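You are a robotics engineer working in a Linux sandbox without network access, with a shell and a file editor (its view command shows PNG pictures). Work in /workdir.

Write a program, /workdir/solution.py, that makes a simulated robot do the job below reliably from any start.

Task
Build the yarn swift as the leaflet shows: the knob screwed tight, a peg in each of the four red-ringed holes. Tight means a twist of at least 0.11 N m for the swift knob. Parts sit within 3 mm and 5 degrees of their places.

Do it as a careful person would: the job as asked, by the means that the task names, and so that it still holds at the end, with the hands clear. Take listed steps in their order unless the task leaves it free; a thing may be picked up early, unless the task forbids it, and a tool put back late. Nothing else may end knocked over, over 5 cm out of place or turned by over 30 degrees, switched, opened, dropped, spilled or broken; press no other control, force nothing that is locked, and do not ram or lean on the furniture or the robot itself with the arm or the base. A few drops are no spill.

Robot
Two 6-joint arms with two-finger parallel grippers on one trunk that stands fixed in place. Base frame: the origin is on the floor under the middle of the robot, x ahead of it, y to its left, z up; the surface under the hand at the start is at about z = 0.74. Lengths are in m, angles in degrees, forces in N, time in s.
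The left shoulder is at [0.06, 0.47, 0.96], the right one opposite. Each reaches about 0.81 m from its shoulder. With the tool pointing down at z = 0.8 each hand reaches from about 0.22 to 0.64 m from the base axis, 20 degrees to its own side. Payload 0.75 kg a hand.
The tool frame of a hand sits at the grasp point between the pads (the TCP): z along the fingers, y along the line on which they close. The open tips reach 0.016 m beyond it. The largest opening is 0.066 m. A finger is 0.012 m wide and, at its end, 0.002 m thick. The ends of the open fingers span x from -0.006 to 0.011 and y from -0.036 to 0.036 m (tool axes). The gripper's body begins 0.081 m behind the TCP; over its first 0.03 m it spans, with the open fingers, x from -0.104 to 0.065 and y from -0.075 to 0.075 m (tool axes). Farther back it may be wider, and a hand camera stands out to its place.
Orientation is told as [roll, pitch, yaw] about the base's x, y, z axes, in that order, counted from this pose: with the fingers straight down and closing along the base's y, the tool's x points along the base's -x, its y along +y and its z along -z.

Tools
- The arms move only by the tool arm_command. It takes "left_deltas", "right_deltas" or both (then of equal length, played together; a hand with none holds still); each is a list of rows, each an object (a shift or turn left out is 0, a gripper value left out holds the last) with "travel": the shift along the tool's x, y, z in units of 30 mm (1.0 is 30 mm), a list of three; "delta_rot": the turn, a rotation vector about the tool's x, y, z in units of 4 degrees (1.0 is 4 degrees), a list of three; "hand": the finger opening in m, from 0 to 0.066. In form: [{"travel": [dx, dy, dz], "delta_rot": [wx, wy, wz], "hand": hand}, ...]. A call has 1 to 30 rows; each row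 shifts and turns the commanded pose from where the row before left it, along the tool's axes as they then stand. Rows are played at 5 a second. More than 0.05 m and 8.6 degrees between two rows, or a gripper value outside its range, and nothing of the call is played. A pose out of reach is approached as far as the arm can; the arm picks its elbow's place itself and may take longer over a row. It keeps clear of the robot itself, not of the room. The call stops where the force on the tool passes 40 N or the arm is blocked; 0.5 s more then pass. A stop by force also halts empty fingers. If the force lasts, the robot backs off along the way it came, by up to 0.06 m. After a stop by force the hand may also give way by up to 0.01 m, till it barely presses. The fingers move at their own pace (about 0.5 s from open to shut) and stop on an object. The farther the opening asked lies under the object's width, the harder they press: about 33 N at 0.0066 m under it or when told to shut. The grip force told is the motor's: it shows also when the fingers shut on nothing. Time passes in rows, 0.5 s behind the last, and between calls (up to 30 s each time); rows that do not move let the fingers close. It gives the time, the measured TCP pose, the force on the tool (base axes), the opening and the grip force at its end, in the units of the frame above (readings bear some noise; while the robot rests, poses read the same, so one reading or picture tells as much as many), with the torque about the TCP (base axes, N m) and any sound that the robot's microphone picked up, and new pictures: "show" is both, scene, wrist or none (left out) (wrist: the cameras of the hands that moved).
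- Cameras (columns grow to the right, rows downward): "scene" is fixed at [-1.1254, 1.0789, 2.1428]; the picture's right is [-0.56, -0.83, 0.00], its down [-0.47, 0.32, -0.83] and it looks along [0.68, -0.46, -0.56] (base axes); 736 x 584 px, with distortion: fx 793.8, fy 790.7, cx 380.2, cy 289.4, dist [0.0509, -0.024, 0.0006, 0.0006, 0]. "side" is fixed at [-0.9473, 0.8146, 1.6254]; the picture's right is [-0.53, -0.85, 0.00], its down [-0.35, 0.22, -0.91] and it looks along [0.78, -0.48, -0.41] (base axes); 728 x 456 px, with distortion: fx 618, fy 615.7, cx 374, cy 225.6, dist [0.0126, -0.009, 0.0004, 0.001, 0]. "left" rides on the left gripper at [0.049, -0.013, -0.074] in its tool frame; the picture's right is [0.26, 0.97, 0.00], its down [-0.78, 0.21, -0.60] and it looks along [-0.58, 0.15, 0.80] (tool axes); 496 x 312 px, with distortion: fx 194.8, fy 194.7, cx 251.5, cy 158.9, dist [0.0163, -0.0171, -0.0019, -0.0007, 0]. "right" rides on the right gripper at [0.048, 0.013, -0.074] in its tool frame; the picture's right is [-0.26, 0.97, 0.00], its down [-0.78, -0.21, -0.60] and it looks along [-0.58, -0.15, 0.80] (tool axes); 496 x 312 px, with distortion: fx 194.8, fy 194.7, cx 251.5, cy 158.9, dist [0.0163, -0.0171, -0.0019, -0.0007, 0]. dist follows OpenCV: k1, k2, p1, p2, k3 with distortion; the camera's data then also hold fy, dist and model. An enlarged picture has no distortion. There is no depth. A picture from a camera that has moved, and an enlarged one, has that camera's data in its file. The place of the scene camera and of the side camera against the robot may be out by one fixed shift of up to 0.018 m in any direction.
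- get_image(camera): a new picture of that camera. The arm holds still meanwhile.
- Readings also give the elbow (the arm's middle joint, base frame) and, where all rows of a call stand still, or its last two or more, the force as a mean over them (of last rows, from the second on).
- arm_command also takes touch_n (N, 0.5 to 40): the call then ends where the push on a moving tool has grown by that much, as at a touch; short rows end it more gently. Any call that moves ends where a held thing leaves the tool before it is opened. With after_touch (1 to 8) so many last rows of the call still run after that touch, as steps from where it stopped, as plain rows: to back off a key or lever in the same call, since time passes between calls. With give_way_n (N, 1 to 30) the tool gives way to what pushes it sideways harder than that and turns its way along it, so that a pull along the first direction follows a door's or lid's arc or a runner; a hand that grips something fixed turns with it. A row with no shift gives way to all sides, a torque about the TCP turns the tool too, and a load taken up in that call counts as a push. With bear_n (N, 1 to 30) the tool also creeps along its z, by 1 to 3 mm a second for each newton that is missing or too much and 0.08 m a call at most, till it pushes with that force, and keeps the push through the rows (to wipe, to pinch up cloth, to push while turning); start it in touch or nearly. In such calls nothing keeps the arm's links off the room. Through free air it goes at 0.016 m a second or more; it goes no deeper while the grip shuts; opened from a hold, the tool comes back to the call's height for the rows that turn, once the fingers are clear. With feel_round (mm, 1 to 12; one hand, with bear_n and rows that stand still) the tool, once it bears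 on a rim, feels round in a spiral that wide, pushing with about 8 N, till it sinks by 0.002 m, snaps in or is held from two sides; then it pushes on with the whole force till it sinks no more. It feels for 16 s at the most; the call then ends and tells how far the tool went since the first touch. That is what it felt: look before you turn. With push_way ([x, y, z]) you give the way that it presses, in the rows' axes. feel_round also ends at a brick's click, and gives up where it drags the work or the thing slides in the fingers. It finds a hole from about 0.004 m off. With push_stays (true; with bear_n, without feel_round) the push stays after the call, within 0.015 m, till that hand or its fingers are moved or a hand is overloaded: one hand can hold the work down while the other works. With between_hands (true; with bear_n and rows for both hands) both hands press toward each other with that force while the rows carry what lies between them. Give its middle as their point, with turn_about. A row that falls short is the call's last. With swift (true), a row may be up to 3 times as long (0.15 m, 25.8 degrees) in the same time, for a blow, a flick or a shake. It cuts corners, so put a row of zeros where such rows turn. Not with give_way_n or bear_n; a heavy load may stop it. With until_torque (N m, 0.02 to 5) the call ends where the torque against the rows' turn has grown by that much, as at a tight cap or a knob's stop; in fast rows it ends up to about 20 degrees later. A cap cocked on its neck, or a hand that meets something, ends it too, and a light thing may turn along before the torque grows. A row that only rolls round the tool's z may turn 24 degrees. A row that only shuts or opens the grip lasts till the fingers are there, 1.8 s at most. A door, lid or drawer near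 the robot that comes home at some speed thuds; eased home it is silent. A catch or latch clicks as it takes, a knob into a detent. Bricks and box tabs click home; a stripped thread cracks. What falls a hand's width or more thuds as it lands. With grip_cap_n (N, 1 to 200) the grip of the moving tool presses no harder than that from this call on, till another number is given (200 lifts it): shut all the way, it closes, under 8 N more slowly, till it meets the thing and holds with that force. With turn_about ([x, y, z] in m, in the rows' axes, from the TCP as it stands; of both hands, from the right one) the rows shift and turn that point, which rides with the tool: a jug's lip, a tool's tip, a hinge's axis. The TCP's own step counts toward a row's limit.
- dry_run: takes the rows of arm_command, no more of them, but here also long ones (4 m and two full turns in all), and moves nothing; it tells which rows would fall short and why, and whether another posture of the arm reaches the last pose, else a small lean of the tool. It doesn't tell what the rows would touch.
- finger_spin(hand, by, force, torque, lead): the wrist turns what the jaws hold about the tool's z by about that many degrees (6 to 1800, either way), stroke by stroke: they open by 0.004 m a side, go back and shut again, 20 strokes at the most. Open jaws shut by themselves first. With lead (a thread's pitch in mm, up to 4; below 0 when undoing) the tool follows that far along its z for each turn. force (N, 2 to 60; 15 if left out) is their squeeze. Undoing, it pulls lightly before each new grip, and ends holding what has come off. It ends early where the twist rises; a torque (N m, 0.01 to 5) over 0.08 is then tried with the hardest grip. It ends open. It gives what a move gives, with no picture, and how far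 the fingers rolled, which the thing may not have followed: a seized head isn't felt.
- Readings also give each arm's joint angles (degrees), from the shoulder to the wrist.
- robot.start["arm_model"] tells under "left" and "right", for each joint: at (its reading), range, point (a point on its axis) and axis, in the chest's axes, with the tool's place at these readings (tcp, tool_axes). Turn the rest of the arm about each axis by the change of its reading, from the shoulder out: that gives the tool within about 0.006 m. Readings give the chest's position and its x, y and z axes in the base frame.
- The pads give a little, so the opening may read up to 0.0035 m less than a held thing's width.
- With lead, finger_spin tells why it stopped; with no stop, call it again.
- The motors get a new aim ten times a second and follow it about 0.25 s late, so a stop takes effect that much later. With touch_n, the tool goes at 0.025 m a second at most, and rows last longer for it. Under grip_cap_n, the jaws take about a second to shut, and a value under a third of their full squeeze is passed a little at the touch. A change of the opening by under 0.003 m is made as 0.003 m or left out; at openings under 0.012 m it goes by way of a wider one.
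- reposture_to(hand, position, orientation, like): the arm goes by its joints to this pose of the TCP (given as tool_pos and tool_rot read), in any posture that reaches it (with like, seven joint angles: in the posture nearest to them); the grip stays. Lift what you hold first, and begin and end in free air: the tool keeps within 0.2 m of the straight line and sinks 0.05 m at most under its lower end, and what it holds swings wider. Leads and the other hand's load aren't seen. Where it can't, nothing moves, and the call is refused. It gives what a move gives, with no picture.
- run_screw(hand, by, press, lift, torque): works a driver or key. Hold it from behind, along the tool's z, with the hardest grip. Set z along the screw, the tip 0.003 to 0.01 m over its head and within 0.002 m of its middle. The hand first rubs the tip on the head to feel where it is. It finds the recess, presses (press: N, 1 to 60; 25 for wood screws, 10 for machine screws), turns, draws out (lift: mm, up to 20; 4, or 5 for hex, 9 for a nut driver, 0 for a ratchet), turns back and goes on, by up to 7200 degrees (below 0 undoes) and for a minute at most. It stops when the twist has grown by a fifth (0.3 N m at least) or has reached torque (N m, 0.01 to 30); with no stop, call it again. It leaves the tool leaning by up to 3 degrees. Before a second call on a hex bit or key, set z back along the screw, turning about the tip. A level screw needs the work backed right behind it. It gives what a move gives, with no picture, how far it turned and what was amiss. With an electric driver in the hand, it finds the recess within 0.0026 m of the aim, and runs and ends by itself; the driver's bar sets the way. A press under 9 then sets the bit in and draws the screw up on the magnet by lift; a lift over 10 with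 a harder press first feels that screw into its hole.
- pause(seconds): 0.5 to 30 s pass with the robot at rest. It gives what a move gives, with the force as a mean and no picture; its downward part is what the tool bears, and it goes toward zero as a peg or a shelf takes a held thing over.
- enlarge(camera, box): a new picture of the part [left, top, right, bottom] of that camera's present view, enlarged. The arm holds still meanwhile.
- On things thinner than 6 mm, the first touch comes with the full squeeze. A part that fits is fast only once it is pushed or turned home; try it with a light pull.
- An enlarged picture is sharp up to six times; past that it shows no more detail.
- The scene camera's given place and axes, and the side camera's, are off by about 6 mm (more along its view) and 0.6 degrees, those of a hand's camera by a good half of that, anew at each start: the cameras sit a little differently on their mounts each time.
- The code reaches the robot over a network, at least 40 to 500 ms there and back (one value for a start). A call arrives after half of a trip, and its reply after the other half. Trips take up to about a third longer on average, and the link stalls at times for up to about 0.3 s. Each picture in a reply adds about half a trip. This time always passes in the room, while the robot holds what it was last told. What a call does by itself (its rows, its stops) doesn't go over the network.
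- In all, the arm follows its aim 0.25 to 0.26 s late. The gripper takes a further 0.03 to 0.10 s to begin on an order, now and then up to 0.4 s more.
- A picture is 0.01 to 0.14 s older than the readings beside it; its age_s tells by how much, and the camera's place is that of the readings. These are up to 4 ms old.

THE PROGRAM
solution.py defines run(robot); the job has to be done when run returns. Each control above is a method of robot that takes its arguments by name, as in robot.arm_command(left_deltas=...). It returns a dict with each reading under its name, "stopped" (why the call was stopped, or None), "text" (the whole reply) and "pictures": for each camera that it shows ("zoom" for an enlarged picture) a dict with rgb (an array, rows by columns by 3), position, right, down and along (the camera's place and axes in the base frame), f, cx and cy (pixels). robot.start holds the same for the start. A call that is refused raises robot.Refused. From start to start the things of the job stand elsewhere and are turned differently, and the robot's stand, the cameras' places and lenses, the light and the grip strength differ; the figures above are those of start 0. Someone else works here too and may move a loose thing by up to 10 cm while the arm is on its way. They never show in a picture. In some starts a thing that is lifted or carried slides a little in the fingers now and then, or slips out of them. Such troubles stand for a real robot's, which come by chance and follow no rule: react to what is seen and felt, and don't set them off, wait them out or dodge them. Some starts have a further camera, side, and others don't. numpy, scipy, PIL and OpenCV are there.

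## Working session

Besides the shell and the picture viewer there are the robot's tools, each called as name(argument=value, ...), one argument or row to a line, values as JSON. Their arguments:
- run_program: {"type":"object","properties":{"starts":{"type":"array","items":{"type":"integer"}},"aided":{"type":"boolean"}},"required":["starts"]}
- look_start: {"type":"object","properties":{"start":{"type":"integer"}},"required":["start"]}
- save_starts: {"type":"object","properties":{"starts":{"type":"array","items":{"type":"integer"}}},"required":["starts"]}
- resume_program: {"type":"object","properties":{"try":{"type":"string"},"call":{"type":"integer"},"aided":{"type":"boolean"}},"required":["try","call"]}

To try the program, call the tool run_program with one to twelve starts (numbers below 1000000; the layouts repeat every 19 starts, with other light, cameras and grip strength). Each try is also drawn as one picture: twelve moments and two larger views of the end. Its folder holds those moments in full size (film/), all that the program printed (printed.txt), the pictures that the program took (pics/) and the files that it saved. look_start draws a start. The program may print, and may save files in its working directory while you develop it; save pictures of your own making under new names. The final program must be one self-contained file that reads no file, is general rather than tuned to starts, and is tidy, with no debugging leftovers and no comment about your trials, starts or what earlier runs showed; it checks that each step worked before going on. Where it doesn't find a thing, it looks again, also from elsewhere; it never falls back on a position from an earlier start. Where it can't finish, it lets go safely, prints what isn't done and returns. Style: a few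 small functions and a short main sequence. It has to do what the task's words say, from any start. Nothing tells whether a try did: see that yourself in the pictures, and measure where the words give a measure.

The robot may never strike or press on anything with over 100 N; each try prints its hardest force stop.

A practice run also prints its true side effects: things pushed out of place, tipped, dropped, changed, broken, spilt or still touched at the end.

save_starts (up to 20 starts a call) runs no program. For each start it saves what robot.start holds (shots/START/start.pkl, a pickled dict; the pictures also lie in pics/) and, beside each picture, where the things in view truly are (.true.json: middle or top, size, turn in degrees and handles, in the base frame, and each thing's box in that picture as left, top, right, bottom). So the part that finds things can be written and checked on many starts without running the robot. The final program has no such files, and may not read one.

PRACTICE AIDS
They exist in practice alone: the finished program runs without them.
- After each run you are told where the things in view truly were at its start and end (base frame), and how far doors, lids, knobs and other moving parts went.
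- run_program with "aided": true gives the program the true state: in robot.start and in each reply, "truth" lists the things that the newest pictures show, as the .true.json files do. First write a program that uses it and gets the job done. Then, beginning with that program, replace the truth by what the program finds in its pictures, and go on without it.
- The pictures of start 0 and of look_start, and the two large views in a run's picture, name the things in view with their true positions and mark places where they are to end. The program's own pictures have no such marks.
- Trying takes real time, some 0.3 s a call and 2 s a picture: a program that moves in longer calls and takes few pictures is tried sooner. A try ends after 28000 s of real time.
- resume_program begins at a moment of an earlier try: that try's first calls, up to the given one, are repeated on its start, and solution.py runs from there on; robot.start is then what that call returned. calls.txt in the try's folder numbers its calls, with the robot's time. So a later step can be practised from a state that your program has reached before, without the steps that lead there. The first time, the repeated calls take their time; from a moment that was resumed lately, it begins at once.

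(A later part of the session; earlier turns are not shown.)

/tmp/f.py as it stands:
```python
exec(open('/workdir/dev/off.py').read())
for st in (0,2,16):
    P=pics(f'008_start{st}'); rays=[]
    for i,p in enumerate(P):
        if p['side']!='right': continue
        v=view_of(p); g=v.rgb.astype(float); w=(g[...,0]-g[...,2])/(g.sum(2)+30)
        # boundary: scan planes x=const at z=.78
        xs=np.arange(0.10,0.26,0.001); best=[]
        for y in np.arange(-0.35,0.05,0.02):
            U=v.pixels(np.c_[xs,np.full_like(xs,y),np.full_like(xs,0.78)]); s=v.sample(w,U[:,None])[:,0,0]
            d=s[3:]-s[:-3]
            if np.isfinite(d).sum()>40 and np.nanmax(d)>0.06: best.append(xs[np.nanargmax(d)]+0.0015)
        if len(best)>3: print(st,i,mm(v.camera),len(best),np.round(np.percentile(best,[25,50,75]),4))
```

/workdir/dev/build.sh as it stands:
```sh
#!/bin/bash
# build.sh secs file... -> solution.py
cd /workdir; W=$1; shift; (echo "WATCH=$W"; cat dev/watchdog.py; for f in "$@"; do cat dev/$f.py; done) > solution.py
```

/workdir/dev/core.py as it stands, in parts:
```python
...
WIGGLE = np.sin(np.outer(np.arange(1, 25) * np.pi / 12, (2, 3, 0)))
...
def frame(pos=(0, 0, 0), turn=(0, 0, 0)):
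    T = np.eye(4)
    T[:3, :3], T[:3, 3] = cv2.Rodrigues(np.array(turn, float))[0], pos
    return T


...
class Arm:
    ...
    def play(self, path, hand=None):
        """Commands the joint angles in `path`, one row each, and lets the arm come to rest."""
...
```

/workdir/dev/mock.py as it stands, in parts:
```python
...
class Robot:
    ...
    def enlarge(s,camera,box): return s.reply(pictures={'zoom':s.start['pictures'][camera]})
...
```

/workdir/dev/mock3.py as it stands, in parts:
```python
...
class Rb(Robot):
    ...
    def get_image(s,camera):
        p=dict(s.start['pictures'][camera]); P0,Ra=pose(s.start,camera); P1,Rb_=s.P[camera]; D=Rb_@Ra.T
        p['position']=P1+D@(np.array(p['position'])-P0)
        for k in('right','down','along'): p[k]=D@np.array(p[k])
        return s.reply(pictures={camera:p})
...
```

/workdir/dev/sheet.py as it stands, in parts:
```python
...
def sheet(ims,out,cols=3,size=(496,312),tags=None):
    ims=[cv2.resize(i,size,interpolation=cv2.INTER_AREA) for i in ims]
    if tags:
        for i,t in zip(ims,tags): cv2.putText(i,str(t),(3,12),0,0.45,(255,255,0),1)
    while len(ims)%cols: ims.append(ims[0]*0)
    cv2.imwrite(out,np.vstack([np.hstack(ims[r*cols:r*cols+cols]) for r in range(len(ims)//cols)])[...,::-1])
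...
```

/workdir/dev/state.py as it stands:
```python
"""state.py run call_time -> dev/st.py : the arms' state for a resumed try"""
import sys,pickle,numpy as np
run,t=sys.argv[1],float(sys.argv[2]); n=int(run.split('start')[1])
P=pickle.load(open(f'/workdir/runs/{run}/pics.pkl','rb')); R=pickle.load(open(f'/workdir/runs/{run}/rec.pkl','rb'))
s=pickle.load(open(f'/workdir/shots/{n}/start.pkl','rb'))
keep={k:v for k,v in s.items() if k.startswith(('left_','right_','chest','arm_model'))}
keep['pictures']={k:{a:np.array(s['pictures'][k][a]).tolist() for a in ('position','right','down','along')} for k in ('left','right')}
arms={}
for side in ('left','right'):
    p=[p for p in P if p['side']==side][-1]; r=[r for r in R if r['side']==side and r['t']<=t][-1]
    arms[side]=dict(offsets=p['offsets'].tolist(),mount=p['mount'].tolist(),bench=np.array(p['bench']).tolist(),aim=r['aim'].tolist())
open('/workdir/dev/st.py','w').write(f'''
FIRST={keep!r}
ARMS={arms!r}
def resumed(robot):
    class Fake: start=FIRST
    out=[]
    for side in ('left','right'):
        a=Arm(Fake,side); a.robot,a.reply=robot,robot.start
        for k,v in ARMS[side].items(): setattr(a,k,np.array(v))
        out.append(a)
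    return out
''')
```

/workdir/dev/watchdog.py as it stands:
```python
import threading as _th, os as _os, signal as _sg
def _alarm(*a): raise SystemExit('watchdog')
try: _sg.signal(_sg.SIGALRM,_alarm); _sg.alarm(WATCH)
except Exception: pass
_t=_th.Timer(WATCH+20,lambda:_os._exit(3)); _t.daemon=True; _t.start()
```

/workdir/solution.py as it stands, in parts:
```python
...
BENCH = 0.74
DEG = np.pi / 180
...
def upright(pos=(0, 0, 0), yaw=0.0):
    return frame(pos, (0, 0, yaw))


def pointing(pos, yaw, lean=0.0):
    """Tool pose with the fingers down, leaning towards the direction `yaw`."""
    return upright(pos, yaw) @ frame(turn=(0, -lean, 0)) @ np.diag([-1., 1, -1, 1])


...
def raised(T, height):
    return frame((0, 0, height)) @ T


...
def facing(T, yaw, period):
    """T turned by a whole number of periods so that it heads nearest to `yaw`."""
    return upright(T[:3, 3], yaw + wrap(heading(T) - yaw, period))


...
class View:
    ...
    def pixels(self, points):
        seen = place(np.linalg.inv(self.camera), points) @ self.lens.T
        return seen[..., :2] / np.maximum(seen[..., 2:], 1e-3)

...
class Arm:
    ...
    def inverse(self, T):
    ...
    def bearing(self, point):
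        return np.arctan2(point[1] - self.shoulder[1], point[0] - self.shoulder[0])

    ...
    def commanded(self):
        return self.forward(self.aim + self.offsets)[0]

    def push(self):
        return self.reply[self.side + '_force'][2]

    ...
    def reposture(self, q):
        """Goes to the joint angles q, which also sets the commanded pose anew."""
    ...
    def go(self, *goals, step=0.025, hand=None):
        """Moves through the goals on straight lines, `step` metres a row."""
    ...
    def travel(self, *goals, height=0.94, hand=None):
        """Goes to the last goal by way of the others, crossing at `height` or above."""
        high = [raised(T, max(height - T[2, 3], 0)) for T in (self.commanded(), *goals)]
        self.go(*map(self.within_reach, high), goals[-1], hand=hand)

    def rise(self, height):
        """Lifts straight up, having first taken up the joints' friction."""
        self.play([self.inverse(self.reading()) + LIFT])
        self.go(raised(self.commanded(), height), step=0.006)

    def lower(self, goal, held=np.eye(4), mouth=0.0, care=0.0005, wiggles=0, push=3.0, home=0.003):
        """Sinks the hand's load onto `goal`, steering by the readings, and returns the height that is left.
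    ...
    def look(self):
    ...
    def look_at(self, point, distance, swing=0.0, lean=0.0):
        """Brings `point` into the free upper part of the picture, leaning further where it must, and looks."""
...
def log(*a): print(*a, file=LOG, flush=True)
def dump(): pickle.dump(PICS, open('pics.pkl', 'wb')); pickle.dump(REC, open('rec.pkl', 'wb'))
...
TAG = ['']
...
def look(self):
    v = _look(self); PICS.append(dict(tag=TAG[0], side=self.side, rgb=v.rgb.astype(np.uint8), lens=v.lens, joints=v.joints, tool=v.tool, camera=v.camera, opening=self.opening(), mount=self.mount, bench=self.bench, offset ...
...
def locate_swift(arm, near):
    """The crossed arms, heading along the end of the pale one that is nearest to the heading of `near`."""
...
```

```bash
cd /workdir && awk '/== dark arm/,/== joint/' runs/017_start16/log.txt | tail -42 | cut -c1-165;  awk '/== joint/,0' runs/017_start16/log.txt | grep -B14 -m2 PRESS | tail -32| cut -c1-165
```

```text
   l 1 559.4 at [519.2 373.2 773.8] yaw 5.3 tilt [-16.3  -1.8] lag [-5.2  2.2 -4.3] [ 0.1 -0.2 -0.5 -0.2 -0.4  0.3] F [-2.2, 1.1, 3.5] open 0.044  
   l 1 561.0 at [518.9 373.2 772. ] yaw 5.3 tilt [-16.2  -1.7] lag [-5.4  2.2 -4.1] [ 0.1 -0.2 -0.5 -0.3 -0.5  0.4] F [-2.3, 0.7, 1.7] open 0.044  
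   l 1 562.5 at [519.  372.7 770.2] yaw 5.2 tilt [-16.2  -1.6] lag [-5.3  1.7 -3.9] [ 0.1 -0.1 -0.5 -0.5 -0.5  0.6] F [-1.6, 0.2, 3.2] open 0.044  
   l 1 564.0 at [519.  372.8 768.5] yaw 5.2 tilt [-16.2  -1.6] lag [-5.3  1.8 -3.6] [ 0.1 -0.1 -0.5 -0.5 -0.5  0.6] F [-1.7, -0.2, 2.0] open 0.044  
   l 1 565.6 at [519.2 372.9 766.6] yaw 5.2 tilt [-16.2  -1.6] lag [-5.1  1.9 -3.5] [ 0.1 -0.1 -0.4 -0.6 -0.6  0.7] F [-1.8, 0.4, 2.4] open 0.044  
   l 0 567.6 at [519.7 372.5 766.7] yaw 5.1 tilt [-16.4  -1.5] lag [-4.6  1.5 -3.4] [ 0.1 -0.1 -0.5 -0.5 -0.3  0.7] F [-3.6, 1.8, 4.0] open 0.0274  
   l 1 569.1 at [519.7 372.6 767.1] yaw 5.2 tilt [-16.3  -1.7] lag [-11.    2.7 -19.1] [-0.  -1.9 -0.7  0.1 -0.  -0.2] F [0.8, -0.2, -4.9] open 0.0274  
   l 6 571.7 at [520.5 372.5 801.6] yaw 5.3 tilt [-16.3  -1.7] lag [-10.2   2.7 -19.6] [-0.  -1.8 -0.9  0.2  0.1 -0.3] F [0.8, -0.6, -5.6] open 0.0274  
held dark arm 0.56 0.89 [-0.89  0.07 -0.22] [-0.04  0.03 -0.07] [-18.9   0.2  27.3]
   l 45 583.9 at [417.2   7.6 855. ] yaw -90.5 tilt [ 0.6 15.4] lag [-3.7  4.1 -5.8] [-0.1  0.  -1.   0.4 -0.3 -0.3] F [0.9, -1.8, 1.2] open 0.0274  
   l 1 585.5 at [417.    7.7 847.6] yaw -90.5 tilt [ 0.6 15.4] lag [-3.9  4.2 -5.2] [-0.1  0.1 -1.   0.4 -0.3 -0.3] F [0.4, -0.9, 0.7] open 0.0274  
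held dark arm 0.52 0.87 [ 0.92  0.04 -0.75] [-0.01 -0.17 -0.01] [-19.6   0.2  28.3]
lying pale arm 0.54 0.5 [416.3 -20.4 783.1] yaw -0.2 tilt [-0.3  0.1]
   l 1 588.4 at [418.2   6.5 842.6] yaw -90.5 tilt [ 0.7 15.3] lag [ -5.6   5.6 -10. ] [-0.2 -0.2 -1.4  0.5 -0.2 -0.3] F [-5.9, 6.4, -0.8] open 0.0274  
   l 1 590.0 at [419.1   3.7 842.3] yaw -90.7 tilt [ 0.6 15.9] lag [ -6.8   4.7 -10.1] [-0.2 -0.2 -1.4  0.2 -0.2 -0.1] F [-4.0, 4.7, 1.0] open 0.0274  
   l 1 591.5 at [421.9   2.5 838.4] yaw -90.9 tilt [ 0.  16.3] lag [-5.3  3.1 -8.2] [-0.3 -0.2 -1.   0.3 -0.1  0.2] F [-3.4, 2.4, 0.5] open 0.0274  
   l 1 593.1 at [420.8   4.5 835. ] yaw -90.9 tilt [ 0.3 16.1] lag [ -5.5   3.5 -11.7] [-0.2 -0.7 -0.8  0.1 -0.2  0.4] F [3.1, -3.3, 0.9] open 0.0274  
   l 1 594.7 at [421.6   4.3 832.9] yaw -90.5 tilt [-0.1 16.3] lag [-4.8  3.4 -9.9] [-0.2 -0.5 -0.8  0.3 -0.1  0.3] F [1.3, -2.6, -0.1] open 0.0274  
   l 1 596.3 at [420.8   5.7 829. ] yaw -90.4 tilt [-0.1 16.2] lag [ -5.    4.8 -10.5] [-0.2 -0.3 -1.3  0.3  0.1  0.2] F [2.5, -2.8, 0.1] open 0.0274  
   l 1 597.8 at [420.7   5.7 828.8] yaw -90.3 tilt [-0.1 16.2] lag [ -5.    6.1 -10.7] [-0.1 -0.  -1.8  0.4  0.4  0.2] F [-4.2, 5.3, 0.3] open 0.0274  
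   l 1 599.4 at [420.8   4.2 828.7] yaw -90.3 tilt [ 0.1 16.5] lag [ -4.9   5.8 -10.7] [-0.  -0.  -1.9  0.   0.5  0.4] F [-6.3, 7.2, -0.5] open 0.0274  
   l 1 600.9 at [420.8   4.  828.6] yaw -90.4 tilt [ 0.1 16.5] lag [-4.9  5.5 -8.6] [-0.   0.1 -1.7 -0.   0.3  0.4] F [-1.2, 2.2, 1.2] open 0.0274  
   l 1 602.4 at [420.8   4.  827.7] yaw -90.4 tilt [ 0.1 16.5] lag [-4.9  5.3 -7.3] [ 0.   0.2 -1.6 -0.1  0.1  0.4] F [-2.9, 3.8, 0.5] open 0.0274  
   l 1 604.0 at [420.8   4.  826.7] yaw -90.5 tilt [ 0.2 16.4] lag [-4.9  5.  -6.3] [ 0.   0.1 -1.3 -0.2 -0.2  0.4] F [-1.7, 2.6, 0.1] open 0.0274  
   l 1 605.6 at [420.3   4.7 823.5] yaw -90.5 tilt [ 0.4 16.2] lag [-5.4  5.4 -7.5] [ 0.1 -0.  -1.2 -0.3 -0.5  0.5] F [-3.0, 3.7, -0.2] open 0.0274  
   l 1 607.1 at [420.4   4.6 823.4] yaw -90.5 tilt [ 0.3 16.2] lag [-5.9  5.7 -7.6] [ 0.   0.  -1.4 -0.3 -0.4  0.5] F [-4.0, 3.5, 0.7] open 0.0274  
   l 1 608.7 at [421.4   5.3 819.7] yaw -90.6 tilt [ 0.1 15.9] lag [-5.2  6.6 -9.3] [ 0.  -0.2 -1.1  0.2 -0.6  0.4] F [-5.6, 6.4, 0.4] open 0.0274  
   l 1 610.2 at [422.2   4.5 819.9] yaw -90.6 tilt [-0.2 16.1] lag [-4.4  5.8 -7.1] [ 0.  -0.  -1.1  0.1 -0.5  0.4] F [-1.4, 1.7, 0.2] open 0.0274  
   l 1 611.8 at [420.8   3.6 816.7] yaw -90.4 tilt [-0.2 16.4] lag [ -4.5   5.1 -10.2] [ 0.  -0.2 -1.4 -0.   0.2  0.4] F [1.6, -2.2, -0.4] open 0.0274  
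   l 1 613.3 at [420.8   3.9 814.8] yaw -90.3 tilt [-0.3 16.4] lag [ -4.5   5.4 -10.1] [-0.  -0.1 -1.5  0.   0.4  0.4] F [2.5, -2.2, -0.6] open 0.0274  
   l 1 614.9 at [420.9   3.8 814.6] yaw -90.3 tilt [-0.3 16.5] lag [-4.4  5.3 -8.4] [ 0.   0.  -1.5 -0.   0.3  0.4] F [0.7, -1.1, 0.0] open 0.0274  
   l 1 616.4 at [421.1   3.5 814.4] yaw -90.4 tilt [-0.5 16.6] lag [-4.2  5.  -6.6] [-0.   0.2 -1.6  0.1  0.3  0.4] F [0.0, -0.9, 0.7] open 0.0274  
   l 1 618.0 at [421.8   3.2 813. ] yaw -90.2 tilt [-0.6 16.7] lag [-3.5  4.7 -6. ] [ 0.   0.2 -1.5  0.1  0.4  0.3] F [0.6, -0.8, 1.5] open 0.0274  
   l 1 619.5 at [421.8   3.3 810.5] yaw -90.2 tilt [-0.6 16.7] lag [-3.5  4.8 -6.5] [ 0.   0.2 -1.5  0.1  0.4  0.3] F [0.0, 1.6, 2.8] open 0.0274  
   l 1 621.1 at [422.    3.1 810.5] yaw -90.4 tilt [-0.6 16.7] lag [-3.4  4.6 -4.5] [ 0.   0.3 -1.3  0.1  0.1  0.4] F [-1.3, 2.1, 4.4] open 0.0274  
   l 1 622.7 at [421.8   2.5 810.3] yaw -90.5 tilt [-0.8 17. ] lag [-3.5  4.  -2.7] [-0.   0.6 -1.6 -0.   0.4  0.6] F [-0.9, 1.4, 6.8] open 0.0274  
held dark arm 0.49 0.81 [-0.61 -0.1   0.24] [0.01 0.12 0.  ] [-19.1   0.1  27.9]
SEAT dark arm nudge 0 left 6.9 7.2 off [1.47 1.23] F 6.8
   l 0 625.1 at [421.7   3.  807.7] yaw -90.1 tilt [-0.6 16.7] lag [-3.7  4.5 -5.3] [-0.   0.2 -1.4  0.1  0.2  0. ] F [-1.5, 2.5, 1.5] open 0.0422  
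   l 1 626.6 at [421.3   3.3 809.5] yaw -90.5 tilt [-0.6 16.8] lag [ -5.7   6.5 -22.6] [-0.  -1.6 -1.2 -0.   0.3  0.5] F [4.4, -5.3, -2.5] open 0.0422  
   l 9 629.7 at [420.1   3.9 855.1] yaw -90.4 tilt [-0.2 16.4] lag [ -6.9   7.1 -26.9] [-0.  -1.5 -2.  -0.2  0.5  0.5] F [0.4, -0.6, -4.2] open 0.0422  
== joint 629.7 324.9 812
   r 1 650.1 at [420.8 -19.1 833. ] yaw 89.9 tilt [0.3 0.4] lag [ -2.3  -2.1 -13. ] [-0.1 -1.4  0.1  0.  -0.2 -0. ] F [4.4, 5.8, 0.4] open 0.05  
   r 1 651.6 at [421.1 -18.8 832.8] yaw 89.9 tilt [0.2 0.3] lag [ -1.6  -2.3 -11.2] [ 0.  -1.4  0.6  0.  -0.7  0.1] F [3.5, 4.8, -0.1] open 0.05  
   r 1 653.2 at [419.8 -20.1 827.3] yaw 89.9 tilt [0.3 0.4] lag [ -2.2  -3.9 -14.6] [ 0.1 -1.4 -0.1  0.  -0.3  0.3] F [5.2, 6.7, -0.6] open 0.05  
   r 1 654.7 at [419.7 -20.3 825.5] yaw 89.8 tilt [0.3 0.4] lag [ -2.4  -4.1 -14.4] [ 0.1 -1.3 -0.2  0.  -0.3  0.3] F [5.0, 7.5, 0.9] open 0.05  
   r 1 656.3 at [419.8 -20.2 825.5] yaw 89.8 tilt [0.2 0.3] lag [ -2.3  -4.  -12.4] [ 0.1 -1.1 -0.2  0.  -0.3  0.3] F [1.0, 1.6, -0.4] open 0.05  
   r 1 657.8 at [420.3 -19.9 824.2] yaw 89.8 tilt [0.1 0.1] lag [ -1.8  -3.6 -11.8] [ 0.1 -1.  -0.3  0.  -0.1  0.3] F [4.0, 5.1, 0.6] open 0.05  
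   r 1 659.3 at [420.4 -19.7 824. ] yaw 89.8 tilt [0.1 0.1] lag [ -1.7  -3.4 -10. ] [ 0.1 -1.   0.   0.  -0.5  0.3] F [1.1, 1.7, 0.6] open 0.05  
   r 1 660.9 at [420.5 -19.1 823.8] yaw 89.7 tilt [-0.  -0.1] lag [-1.5 -2.9 -8.2] [ 0.1 -0.8  0.1 -0.  -0.4  0.2] F [0.7, 0.6, 1.6] open 0.05  
   r 1 662.4 at [421.3 -18.6 822.8] yaw 89.7 tilt [-0.2 -0.3] lag [-0.8 -2.4 -7.2] [ 0.1 -0.7  0.1  0.  -0.3  0.1] F [1.7, 2.7, 1.2] open 0.05  
   r 1 664.0 at [420.9 -18.6 820.6] yaw 89.6 tilt [-0.2 -0.3] lag [-1.2 -2.4 -7.4] [ 0.  -0.7 -0.1  0.  -0.2  0.1] F [2.3, 2.3, 1.4] open 0.05  
   r 1 665.5 at [420.7 -18.9 819.4] yaw 89.6 tilt [-0.2 -0.3] lag [-1.4 -2.7 -6.6] [ 0.  -0.5 -0.3  0.  -0.2  0.1] F [1.4, 2.1, 2.1] open 0.05  
   r 1 667.0 at [420.7 -18.9 817.3] yaw 89.6 tilt [-0.2 -0.3] lag [-1.4 -2.7 -6.7] [ 0.  -0.5 -0.2  0.  -0.2  0. ] F [-0.2, -0.1, 2.1] open 0.05  
   r 1 668.6 at [420.8 -18.6 816.9] yaw 89.6 tilt [-0.2 -0.3] lag [-1.3 -2.4 -5.1] [ 0.  -0.5  0.1  0.  -0.5  0. ] F [-1.3, -1.3, 4.9] open 0.0502  
   r 1 670.2 at [420.9 -18.5 816.8] yaw 89.6 tilt [-0.2 -0.3] lag [-1.2 -2.3 -3.2] [ 0.  -0.5  0.3  0.  -0.8  0. ] F [-3.8, -3.6, 6.7] open 0.0502  
PRESS 2.1 6.7
--
   r 1 691.3 at [423.5 -24.4 824.1] yaw -0.4 tilt [0.1 0.3] lag [ -3.   -2.9 -13.7] [-0.2 -1.3 -0.1  0.4 -0.2 -0.2] F [2.2, 1.9, -0.9] open 0.05  
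   r 1 692.9 at [423.7 -24.  824.1] yaw -0.4 tilt [0.1 0.2] lag [ -2.8  -2.5 -11.7] [-0.2 -1.2  0.2  0.4 -0.5 -0.2] F [1.3, 2.6, -0.6] open 0.05  
   r 1 694.5 at [424.  -23.6 822.9] yaw -0.6 tilt [-0.1  0. ] lag [ -2.4  -2.2 -10.9] [-0.2 -1.1 -0.   0.4 -0.2 -0.4] F [3.2, 4.9, 1.1] open 0.05  
   r 1 696.0 at [424.1 -23.4 822.7] yaw -0.5 tilt [-0.1  0. ] lag [-2.3 -2.  -9.1] [-0.2 -1.   0.3  0.4 -0.5 -0.4] F [2.2, 2.9, 0.6] open 0.05  
   r 1 697.5 at [424.2 -23.2 822.5] yaw -0.6 tilt [-0.1 -0.1] lag [-2.2 -1.8 -7.3] [-0.2 -0.9  0.4  0.3 -0.6 -0.4] F [-3.6, -6.0, 2.8] open 0.0502  
   r 1 699.1 at [424.2 -23.2 822.5] yaw -0.6 tilt [-0.1 -0.1] lag [-2.2 -1.8 -5.3] [-0.2 -0.8  0.5  0.3 -0.9 -0.4] F [-4.4, -6.3, 4.3] open 0.0502  
   r 1 700.6 at [424.3 -23.1 822.5] yaw -0.6 tilt [-0.1 -0.1] lag [-2.1 -1.7 -3.3] [-0.2 -0.7  0.7  0.3 -1.2 -0.4] F [-3.6, -5.4, 6.9] open 0.0502  
   r 24 706.8 at [422.7 -22.  821.8] yaw -0.5 tilt [-0.4 -0.6] lag [-3.8 -0.5 -4. ] [-0.3 -0.1 -0.5  0.2 -0.  -0.5] F [-6.8, -8.0, 4.3] open 0.0499  
   r 1 708.4 at [422.9 -21.6 821.7] yaw -0.5 tilt [-0.3 -0.5] lag [-3.6 -0.2 -2.1] [-0.3 -0.3  0.1  0.2 -0.7 -0.4] F [-9.1, -9.6, 7.0] open 0.0502  
   r 24 714.6 at [421.3 -21.1 821.3] yaw -0.2 tilt [-0.3 -0.6] lag [-5.2  0.3 -2.5] [-0.5  0.  -0.5  0.1 -0.2 -0.3] F [-8.1, -10.7, 7.9] open 0.05  
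   r 24 720.9 at [419.8 -20.5 820.8] yaw -0.1 tilt [-0.1 -0.5] lag [-6.7  0.9 -3. ] [-0.6 -0.1 -0.3  0.  -0.5 -0.3] F [-10.2, -10.0, 6.1] open 0.05  
   r 24 727.1 at [418.6 -20.2 820.4] yaw -0.0 tilt [ 0.  -0.4] lag [-7.8  1.3 -3.4] [-0.7 -0.2 -0.3  0.  -0.6 -0.3] F [-9.7, -11.3, 7.1] open 0.05  
   r 24 733.3 at [417.7 -19.8 820. ] yaw -0.0 tilt [ 0.  -0.4] lag [-8.7  1.7 -3.8] [-0.8 -0.1 -0.5  0.  -0.5 -0.4] F [-10.8, -10.1, 6.7] open 0.0502  
   r 24 739.5 at [417.4 -19.4 819.9] yaw 0.1 tilt [ 0.  -0.6] lag [-9.1  2.1 -3.9] [-0.8  0.  -0.8 -0.1 -0.1 -0.3] F [-8.8, -10.9, 5.5] open 0.0502  
PRESS 5.2 5.5
```

```bash
cd /workdir
grep -nE " (629|63[0-4])\.[0-9]" runs/017_start16/calls.txt | head; head -3 runs/017_start16/calls.txt; cat dev/x4.py | head -40; grep -A3 "== joint" runs/017_start16/log.txt | cut -c1-150;  grep -E "^(lying swift|foot at)" runs/017_start16/log.txt | tail -6
```

```text
320:320 629.7 s arm_command
321:321 632.1 s arm_command
322:322 634.6 s reposture_to
1 1.9 s reposture_to
2 4.6 s reposture_to
3 10.6 s arm_command
def run(robot):
    try: work(robot)
    except Trouble as t: print('TROUBLE', t); log('TROUBLE', t)
    finally: dump()
def roll(arm, angle, rate=23, **k):
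    n = int(abs(angle) / rate) + 1
    rows = [{'delta_rot': [0, 0, angle / n / 4]}] * n + [{}] * 2
    t0 = time.time(); arm.reply = r = arm.robot.arm_command(right_deltas=rows, **k)
    log('roll', round(angle), r['t'], 'J6', r['right_joint angles'][6], 'lag', round(np.degrees(arm.aim[5]) + angle - r['right_joint angles'][6], 1), desc(arm.pose()), 'F', r['right_force'], 'M', r['right_wrist_torque'], 'open', r['right_opening'], r['right_grip_force'], r['stopped'], r.get('sound'), round(time.time() - t0, 1))
    arm.aim = arm.inverse(arm.reading()) if r['stopped'] else arm.aim + (0, 0, 0, 0, 0, angle * DEG)
    if r['stopped']: log(r['text'])
    return r['stopped']
def work(robot):
    L, R = resumed(robot); TAG[0] = 'knob'
    centre = R.pose()[:3, 3]; log(list(robot.start))
    for k in range(14):
        for part in range(3):
            stop = roll(R, (150 - np.degrees(R.aim[5])) / (3 - part), until_torque=0.15)
            if stop: break
        if stop: break
        R.play([], hand=0.042)
        roll(R, -300)
        if k == 1: R.go(raised(R.commanded(), -0.003))
        if k % 3 == 0:
            try: locate_foot(R.look(), upright((0.4217, -0.0238, BENCH), 48.7 * DEG))
            except Trouble: pass
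        R.play([], hand=0.0)
    for k in range(8):
        try: locate_foot(R.look(), upright((0.4217, -0.0238, BENCH), 48.7 * DEG), 0.04)
        except Trouble: pass
        roll(R, 3)
    R.play([], hand=0.05); R.rise(0.06); R.look()
== joint 629.7 324.9 812
   l 5 632.1 at [416.7   6.4 965. ] yaw -90.6 tilt [-0.1 16.7] lag [ -4.    2.5 -25. ] [-0.  -1.1 -2.4 -0.4  0.7  0.6] F [0.9, -1.6, -2.5] open 0.066 
   r 22 640.4 at [ 373.5  -57.3 1010.2] yaw 51.0 tilt [-1.2 -1.4] lag [-0.7 -1.9 -8. ] [ 0.1 -0.4 -0.9 -0.   0.1 -0. ] F [-3.6, -5.1, -1.7] open 0.066
lying swift 0.62 0.54 [420.3 -22.7 782.1] yaw -0.4 tilt [-0.  -0.1]
lying swift 0.6 0.51 [421.5 -21.7 782.1] yaw 2.2 tilt [ 0. -0.]
foot at 0.45 0.63 [421.1 -22.3 740.2] yaw 56.7 tilt [-0.   0.1]
lying swift 0.62 0.57 [422.2 -20.7 782.2] yaw 3.8 tilt [0.1 0. ]
foot at 0.44 0.62 [422.1 -21.3 740.4] yaw 56.7 tilt [0.  0.1]
lying swift 0.61 0.57 [423.4 -19.6 782.2] yaw 5.0 tilt [ 0.1 -0. ]
foot at 0.46 0.62 [423.3 -20.2 740.3] yaw 56.7 tilt [0.  0.1]
```

```bash
cd /workdir && python3 dev/state.py 017_start16 634.6 && cat > dev/x5.py <<'E'
def tr(robot, tag):
    r = robot.get_image(camera='right')
    log('TRUTH', tag, [(t['name'][:4], t['centre'], t.get('yaw'), t.get('tilt'), t['foot_top_z']) for t in r.get('truth', []) if t['name'] in ('pale swift arm', 'dark swift arm', 'swift foot', 'bearing collar')])
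def zoom(arm, point, name, half=45):
    v = arm.look(); u = v.pixels(np.array([point]))[0]
    box = [int(u[0] - half * 1.59), int(u[1] - half), int(u[0] + half * 1.59), int(u[1] + half)]
    box = [max(box[0], 0), max(box[1], 0), min(box[2], 495), min(box[3], 311)]
    p = arm.robot.enlarge(camera=arm.side, box=box)['pictures']['zoom']
    cv2.imwrite(name + '.png', p['rgb'][..., ::-1])
def run(robot):
    try: work(robot)
    except Trouble as t: print('TROUBLE', t); log('TROUBLE', t)
    finally: dump()
def work(robot):
    L, R = resumed(robot); TAG[0] = 'joint'
    R.foot = upright((0.4211, -0.0223, BENCH), 56.7 * DEG)
    R.reposture(R.inverse(pointing((0.3, -0.55, 1.02), 0)))
    swift = locate_swift(R, upright((0.4203, -0.0227, BENCH + ARMS)))
    tr(robot, 'start')
    c = swift[:3, 3] + (0, 0, 0.016)
    for k, (swing, lean) in enumerate(((0, 0), (0, 35))):
        R.look_at(c, 0.15, swing * DEG, lean * DEG); zoom(R, c, f'z{k}', 32)
    slat = swift @ upright(yaw=90 * DEG)
    below = facing(slat @ upright((0, 0, 0.012), 90 * DEG), R.bearing(slat[:3, 3]), np.pi)
    tips = pointing((0.004, 0, 0.0165), 0)
    R.travel(raised(below @ tips, 0.04), height=0.85, hand=0.05)
    R.lower(below, np.linalg.inv(tips), mouth=0.02, care=0.001, wiggles=0, home=0.004)
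    for k in range(8):
        R.go(raised(R.commanded(), -0.003)); 
        if k % 2: tr(robot, f'press {k}')
        if R.push() > 28: break
    R.rise(0.04); tr(robot, 'after')
    R.look_at(c, 0.15, 0, 35 * DEG); zoom(R, c, 'z3', 32)
E
dev/build.sh 1500 core tools main st x5 && python3 -c "import ast;ast.parse(open('solution.py').read())"
```

```text
(no output)
```

resume_program(
  try="017_start16",
  call=322,
  aided=true,
)

```text
start 16: the program crashed; ended at 636 s after 1 calls; force stops 0; side effects: none; picture: runs/018_start16/film.png
truly, at the start (base frame, m): swift foot middle [0.49, 0.005, 0.775], turned 92.0 degrees; bearing collar middle [0.481, -0.321, 0.756], turned 113.0 degrees; pale swift arm middle [0.55, 0.309, 0.754], turned 5.0 degrees; dark swift arm middle [0.544, 0.374, 0.754], turned 5.0 degrees; yarn peg middle [0.395, -0.412, 0.803], turned -93.0 degrees; yarn peg middle [0.455, -0.415, 0.803], turned -93.0 degrees; yarn peg middle [0.515, -0.418, 0.803], turned -93.0 degrees; yarn peg middle [0.575, -0.42, 0.803], turned -93.0 degrees; swift knob middle [0.368, -0.222, 0.751], turned -80.0 degrees; peg tray middle [0.486, -0.381, 0.752], turned -93.0 degrees
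truly, at the end (base frame, m): swift foot middle [0.419, -0.023, 0.775], turned 56.0 degrees; bearing collar middle [0.419, -0.023, 0.772], turned 85.0 degrees; pale swift arm middle [0.418, -0.024, 0.79], turned -1.0 degrees; dark swift arm middle [0.42, -0.023, 0.794], turned -91.0 degrees; yarn peg middle [0.395, -0.412, 0.803], turned -93.0 degrees; yarn peg middle [0.455, -0.415, 0.803], turned -93.0 degrees; yarn peg middle [0.515, -0.418, 0.803], turned -93.0 degrees; yarn peg middle [0.575, -0.42, 0.803], turned -93.0 degrees; swift knob middle [0.368, -0.222, 0.751], turned -80.0 degrees; pink napkin middle [0.405, 0.731, 0.76], its own corners [[0.402, 0.719, 0.74], [0.391, 0.677, 0.741], [0.465, 0.674, 0.741], [0.428, 0.806, 0.741]], 20% lying open; peg tray middle [0.486, -0.381, 0.752], turned -93.0 degrees; yellow napkin middle [0.595, 0.688, 0.754], its own corners [[0.655, 0.779, 0.752], [0.606, 0.724, 0.741], [0.524, 0.578, 0.742], [0.568, 0.753, 0.741]], 29% lying open; long tray middle [0.547, 0.342, 0.745], turned -85.0 degrees
Traceback (most recent call last):
  File "solution.py", line 1025, in run
    try: work(robot)
         ~~~~^^^^^^^
  File "solution.py", line 1032, in work
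    swift = locate_swift(R, upright((0.4203, -0.0227, BENCH + ARMS)))
                                                      ~~~~~~^~~~~~
TypeError: unsupported operand type(s) for +: 'float' and 'dict'
```

```bash
cd /workdir && sed -i 's/^ARMS={arms/SAVED={arms/; s/ARMS\[side\]/SAVED[side]/' dev/state.py && python3 dev/state.py 017_start16 634.6 && grep -c SAVED dev/st.py && dev/build.sh 1500 core tools main st x5
```

```text
2
```

resume_program(
  try="017_start16",
  call=322,
  aided=true,
)

```text
start 16: the program ran to its end; ended at 711 s after 47 calls; force stops 0; side effects: none; picture: runs/019_start16/film.png
truly, at the start (base frame, m): swift foot middle [0.49, 0.005, 0.775], turned 92.0 degrees; bearing collar middle [0.481, -0.321, 0.756], turned 113.0 degrees; pale swift arm middle [0.55, 0.309, 0.754], turned 5.0 degrees; dark swift arm middle [0.544, 0.374, 0.754], turned 5.0 degrees; yarn peg middle [0.395, -0.412, 0.803], turned -93.0 degrees; yarn peg middle [0.455, -0.415, 0.803], turned -93.0 degrees; yarn peg middle [0.515, -0.418, 0.803], turned -93.0 degrees; yarn peg middle [0.575, -0.42, 0.803], turned -93.0 degrees; swift knob middle [0.368, -0.222, 0.751], turned -80.0 degrees; peg tray middle [0.486, -0.381, 0.752], turned -93.0 degrees
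truly, at the end (base frame, m): swift foot middle [0.419, -0.023, 0.775], turned 56.0 degrees; bearing collar middle [0.419, -0.022, 0.772], turned 86.0 degrees; pale swift arm middle [0.418, -0.022, 0.79], turned 1.0 degrees; dark swift arm middle [0.42, -0.022, 0.794], turned -89.0 degrees; yarn peg middle [0.395, -0.412, 0.803], turned -93.0 degrees; yarn peg middle [0.455, -0.415, 0.803], turned -93.0 degrees; yarn peg middle [0.515, -0.418, 0.803], turned -93.0 degrees; yarn peg middle [0.575, -0.42, 0.803], turned -93.0 degrees; swift knob middle [0.368, -0.222, 0.751], turned -80.0 degrees; pink napkin middle [0.405, 0.731, 0.76], its own corners [[0.402, 0.719, 0.74], [0.391, 0.677, 0.741], [0.465, 0.674, 0.741], [0.428, 0.806, 0.741]], 20% lying open; peg tray middle [0.486, -0.381, 0.752], turned -93.0 degrees; yellow napkin middle [0.595, 0.688, 0.754], its own corners [[0.655, 0.779, 0.752], [0.606, 0.724, 0.741], [0.524, 0.578, 0.742], [0.568, 0.753, 0.741]], 29% lying open; long tray middle [0.547, 0.342, 0.745], turned -85.0 degrees; leaflet middle [0.832, -0.066, 0.873], turned -77.0 degrees
```

```bash
cd /workdir/runs/019_start16 && grep -E "TRUTH|lying|foot at" log.txt | cut -c1-420; grep -B3 -A12 "TRUTH press 1" log.txt | grep "^  " | cut -c1-160; python3 -c "
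import cv2,numpy as np
ims=[cv2.imread(f'z{k}.png') for k in (0,1,3)]
print([i.shape for i in ims])
ims=[(255*(i/255.)**0.7).astype(np.uint8) for i in ims]
cv2.imwrite('/workdir/pics/sheet.png',np.hstack(ims))"
```

```text
lying swift 0.63 0.55 [420.7 -23.  782. ] yaw -0.4 tilt [-0.  -0.1]
foot at 0.43 0.6 [420.3 -22.6 740.3] yaw 56.6 tilt [-0.   0.1]
TRUTH start [('swif', [0.419, -0.023, 0.775], 56.0, 0, [0.74, 0.81]), ('bear', [0.419, -0.023, 0.772], 85.0, 0, [0.762, 0.782]), ('pale', [0.418, -0.024, 0.79], -1.0, 0, [0.782, 0.798]), ('dark', [0.42, -0.023, 0.794], -91.0, 17, [0.782, 0.806])]
TRUTH press 1 [('swif', [0.419, -0.023, 0.775], 56.0, 0, [0.74, 0.81]), ('bear', [0.419, -0.023, 0.772], 85.0, 0, [0.762, 0.782]), ('pale', [0.418, -0.023, 0.79], 0.0, 0, [0.781, 0.799]), ('dark', [0.42, -0.023, 0.794], -90.0, 17, [0.781, 0.807])]
TRUTH press 3 [('swif', [0.419, -0.023, 0.775], 56.0, 0, [0.74, 0.81]), ('bear', [0.419, -0.022, 0.772], 85.0, 0, [0.762, 0.782]), ('pale', [0.418, -0.023, 0.79], 0.0, 0, [0.781, 0.799]), ('dark', [0.42, -0.022, 0.794], -90.0, 17, [0.78, 0.808])]
TRUTH press 5 [('swif', [0.419, -0.023, 0.775], 56.0, 0, [0.74, 0.81]), ('bear', [0.419, -0.022, 0.772], 86.0, 0, [0.762, 0.782]), ('pale', [0.418, -0.023, 0.79], 0.0, 1, [0.78, 0.8]), ('dark', [0.42, -0.022, 0.794], -90.0, 16, [0.78, 0.808])]
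TRUTH press 7 [('swif', [0.419, -0.023, 0.775], 56.0, 0, [0.74, 0.81]), ('bear', [0.419, -0.022, 0.772], 86.0, 0, [0.762, 0.782]), ('pale', [0.419, -0.022, 0.79], 1.0, 1, [0.78, 0.8]), ('dark', [0.42, -0.022, 0.794], -89.0, 16, [0.78, 0.808])]
TRUTH after [('swif', [0.419, -0.023, 0.775], 56.0, 0, [0.74, 0.81]), ('bear', [0.419, -0.022, 0.772], 86.0, 0, [0.762, 0.782]), ('pale', [0.418, -0.022, 0.79], 1.0, 0, [0.782, 0.798]), ('dark', [0.42, -0.022, 0.794], -89.0, 17, [0.782, 0.806])]
   r 1 683.0 at [424.9 -20.6 822.5] yaw -0.3 tilt [-0.4 -0.4] lag [-1.2 -1.6 -2.7] [-0.  -0.6  0.6  0.1 -1.  -0.1] F [-1.8, -3.4, 6.9] open 0.0502  
   r 1 684.6 at [425.1 -20.4 822.3] yaw -0.3 tilt [-0.6 -0.5] lag [-1.  -1.4  0.1] [-0.1 -0.3  0.6  0.2 -1.  -0. ] F [1.2, 1.4, 14.1] open 0.0504  
   r 1 686.2 at [425.  -19.8 822.2] yaw -0.3 tilt [-0.6 -0.6] lag [-1.  -0.8  3. ] [-0.1 -0.1  0.9  0.1 -1.4 -0. ] F [-2.4, -1.8, 12.8] open 0.0505  
   r 1 688.4 at [425.1 -19.3 822.2] yaw -0.4 tilt [-0.8 -0.8] lag [-0.9 -0.3  6. ] [-0.1  0.2  0.7  0.2 -1.3 -0.2] F [0.1, -0.5, 17.1] open 0.0508  
   r 1 689.9 at [425.2 -19.2 822.2] yaw -0.4 tilt [-1.  -0.9] lag [-0.8 -0.2  9. ] [-0.1  0.6  0.5  0.3 -1.3 -0.3] F [-0.9, -0.8, 19.2] open 0.0508  
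   r 1 692.2 at [425.4 -19.1 822.2] yaw -0.4 tilt [-1. -1.] lag [-0.7 -0.1 12. ] [-0.1  0.9  0.6  0.2 -1.6 -0.3] F [-2.0, -2.6, 21.0] open 0.0508  
   r 1 693.7 at [425.6 -18.9 822.2] yaw -0.5 tilt [-1.1 -1. ] lag [-0.5  0.2 15. ] [-0.1  1.1  0.7  0.2 -1.8 -0.4] F [-3.8, -4.4, 23.5] open 0.0509  
   r 1 695.9 at [425.9 -18.5 822.2] yaw -0.5 tilt [-1.2 -1.1] lag [-0.2  0.5 18. ] [-0.1  1.4  0.9  0.3 -2.1 -0.4] F [-8.6, -10.8, 26.7] open 0.051  
   r 1 697.4 at [426.  -18.2 822.2] yaw -0.5 tilt [-1.3 -1.2] lag [-0.1  0.8 21. ] [-0.2  1.6  0.9  0.3 -2.2 -0.4] F [-10.2, -12.4, 28.8] open 0.0511  
   r 1 699.6 at [425.7 -17.5 822.8] yaw -0.7 tilt [-1.3 -1.3] lag [ -4.7  -4.8 -23.3] [-0.  -1.9 -0.7 -0.1  0.2 -0.2] F [4.0, 4.7, -1.5] open 0.0502  
   r 7 702.4 at [426.8 -16.5 857.6] yaw -0.6 tilt [-1.1 -0.8] lag [ -3.6  -3.8 -28.5] [-0.1 -2.7 -0.1  0.1 -0.2 -0.2] F [-0.5, 0.5, -4.4] open 0.05  
[(312, 496, 3), (312, 496, 3), (312, 496, 3)]
```

View /workdir/pics/sheet.png

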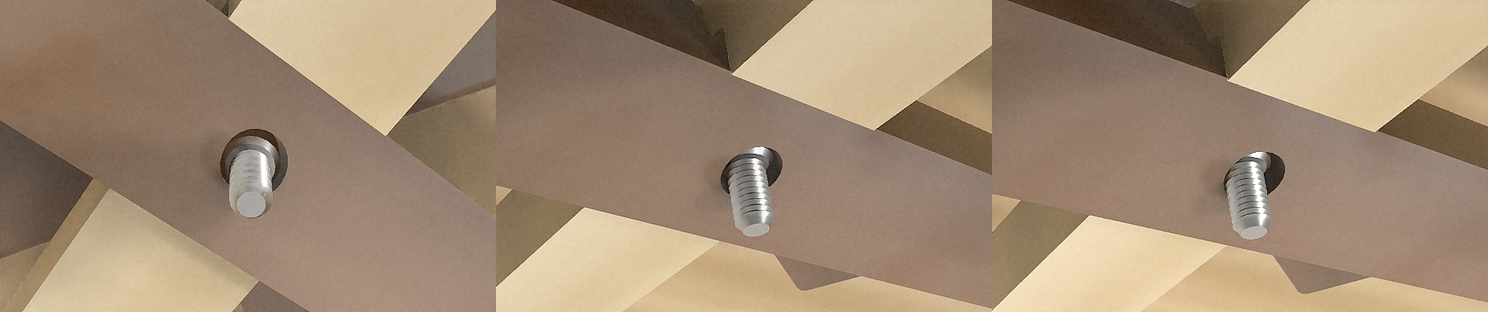

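```bash
cd /workdir
python3 - <<'E'
s=open('/workdir/dev/x5.py').read()
s=s[:s.index('def work')]+'''def work(robot):
    L, R = resumed(robot); TAG[0] = 'joint'
    R.foot = upright((0.4211, -0.0223, BENCH), 56.7 * DEG)
    R.reposture(R.inverse(pointing((0.3, -0.55, 1.02), 0)))
    swift = locate_swift(R, upright((0.4203, -0.0227, BENCH + ARMS)))
    tr(robot, 'start')
    dark = facing(swift @ upright(yaw=90 * DEG), 90 * DEG, np.pi)
    grip = pointing((-0.026, 0, 0.0225), 0, 10 * DEG)
    R.travel(raised(dark @ grip, 0.05), height=0.85, hand=0.046)
    R.lower(dark, np.linalg.inv(grip), mouth=0.012, care=0.001)
    R.play([], hand=0.0); tr(robot, 'shut')
    for w in (0.003, 0.005):
        base = R.commanded()
        R.play([R.inverse(frame(s) @ base) - R.offsets for s in w * WIGGLE]); tr(robot, 'wiggled')
    R.play([], hand=0.044); tr(robot, 'open')
    R.rise(0.04); tr(robot, 'after')
'''
open('/workdir/dev/x5.py','w').write(s)
E
dev/build.sh 1500 core tools main st x5
```

```text
(no output)
```

resume_program(
  try="017_start16",
  call=322,
  aided=true,
)

```text
start 16: the program ran to its end; ended at 695 s after 31 calls; force stops 0; side effects: none; picture: runs/020_start16/film.png
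truly, at the start (base frame, m): swift foot middle [0.49, 0.005, 0.775], turned 92.0 degrees; bearing collar middle [0.481, -0.321, 0.756], turned 113.0 degrees; pale swift arm middle [0.55, 0.309, 0.754], turned 5.0 degrees; dark swift arm middle [0.544, 0.374, 0.754], turned 5.0 degrees; yarn peg middle [0.395, -0.412, 0.803], turned -93.0 degrees; yarn peg middle [0.455, -0.415, 0.803], turned -93.0 degrees; yarn peg middle [0.515, -0.418, 0.803], turned -93.0 degrees; yarn peg middle [0.575, -0.42, 0.803], turned -93.0 degrees; swift knob middle [0.368, -0.222, 0.751], turned -80.0 degrees; peg tray middle [0.486, -0.381, 0.752], turned -93.0 degrees
truly, at the end (base frame, m): swift foot middle [0.414, -0.027, 0.775], turned 56.0 degrees; bearing collar middle [0.414, -0.027, 0.772], turned 84.0 degrees; pale swift arm middle [0.414, -0.027, 0.79], turned -1.0 degrees; dark swift arm middle [0.414, -0.027, 0.79], turned -91.0 degrees; yarn peg middle [0.395, -0.412, 0.803], turned -93.0 degrees; yarn peg middle [0.455, -0.415, 0.803], turned -93.0 degrees; yarn peg middle [0.515, -0.418, 0.803], turned -93.0 degrees; yarn peg middle [0.575, -0.42, 0.803], turned -93.0 degrees; swift knob middle [0.368, -0.222, 0.751], turned -80.0 degrees; pink napkin middle [0.405, 0.731, 0.76], its own corners [[0.402, 0.719, 0.74], [0.391, 0.677, 0.741], [0.465, 0.674, 0.741], [0.428, 0.806, 0.741]], 20% lying open; peg tray middle [0.486, -0.381, 0.752], turned -93.0 degrees; leaflet middle [0.832, -0.066, 0.873], turned -77.0 degrees; yellow napkin middle [0.595, 0.688, 0.754], its own corners [[0.655, 0.779, 0.752], [0.606, 0.724, 0.741], [0.524, 0.578, 0.742], [0.568, 0.753, 0.741]], 29% lying open; long tray middle [0.547, 0.342, 0.745], turned -85.0 degrees
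```

```bash
cd /workdir/runs/020_start16 && grep -B1 -E "TRUTH" log.txt | sed -E "s/\('swif[^)]*\), \('bear[^)]*\), //" | cut -c1-220
```

```text
foot at 0.42 0.59 [420.4 -22.6 740.4] yaw 56.6 tilt [-0.1  0.1]
TRUTH start [('pale', [0.418, -0.024, 0.79], -1.0, 0, [0.782, 0.798]), ('dark', [0.42, -0.023, 0.794], -91.0, 17, [0.782, 0.806])]
--
   r 0 673.2 at [421.3 -48.5 803.3] yaw 89.4 tilt [-0.  -9.8] lag [-0.9 -2.3 -5.6] [ 0.1 -0.6 -0.   0.2 -0.2 -0.1] F [-5.1, -6.0, 3.0] open 0.0295  
TRUTH shut [('pale', [0.417, -0.024, 0.79], -1.0, 0, [0.782, 0.798]), ('dark', [0.418, -0.024, 0.794], -91.0, 17, [0.782, 0.806])]
   r 24 680.0 at [420.5 -48.4 802.7] yaw 89.0 tilt [ -0.2 -10.2] lag [-1.7 -2.2 -6.2] [ 0.  -0.3 -0.7 -0.   0.6 -0.3] F [-2.7, -2.0, 0.8] open 0.0292  
TRUTH wiggled [('pale', [0.417, -0.023, 0.79], -3.0, 0, [0.782, 0.798]), ('dark', [0.418, -0.024, 0.795], -92.0, 15, [0.776, 0.814])]
   r 24 686.8 at [417.5 -51.4 799.5] yaw 89.3 tilt [ 0.5 -9.6] lag [-4.7 -5.2 -9.4] [ 0.  -0.4 -1.1 -0.1  0.1 -0. ] F [-7.0, -7.5, -0.1] open 0.0274  
TRUTH wiggled [('pale', [0.414, -0.027, 0.79], -2.0, 0, [0.782, 0.798]), ('dark', [0.415, -0.027, 0.794], -91.0, 4, [0.779, 0.809])]
   r 0 688.8 at [418.1 -51.7 799.4] yaw 89.4 tilt [ 0.4 -9.4] lag [-4.1 -5.5 -9.5] [ 0.  -0.4 -1.1  0.1  0.2 -0.1] F [-4.6, -4.8, 1.5] open 0.0444  
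TRUTH open [('pale', [0.414, -0.027, 0.79], -1.0, 0, [0.782, 0.798]), ('dark', [0.414, -0.027, 0.79], -91.0, 0, [0.782, 0.798])]
--
   r 7 693.9 at [417.3 -50.4 836.9] yaw 89.6 tilt [ 0.7 -9.5] lag [ -6.8  -5.2 -25.3] [-0.1 -2.  -1.2 -0.3  0.4  0.3] F [0.5, 0.0, -2.9] open 0.0444  
TRUTH after [('pale', [0.414, -0.027, 0.79], -1.0, 0, [0.782, 0.798]), ('dark', [0.414, -0.027, 0.79], -91.0, 0, [0.782, 0.798])]
```

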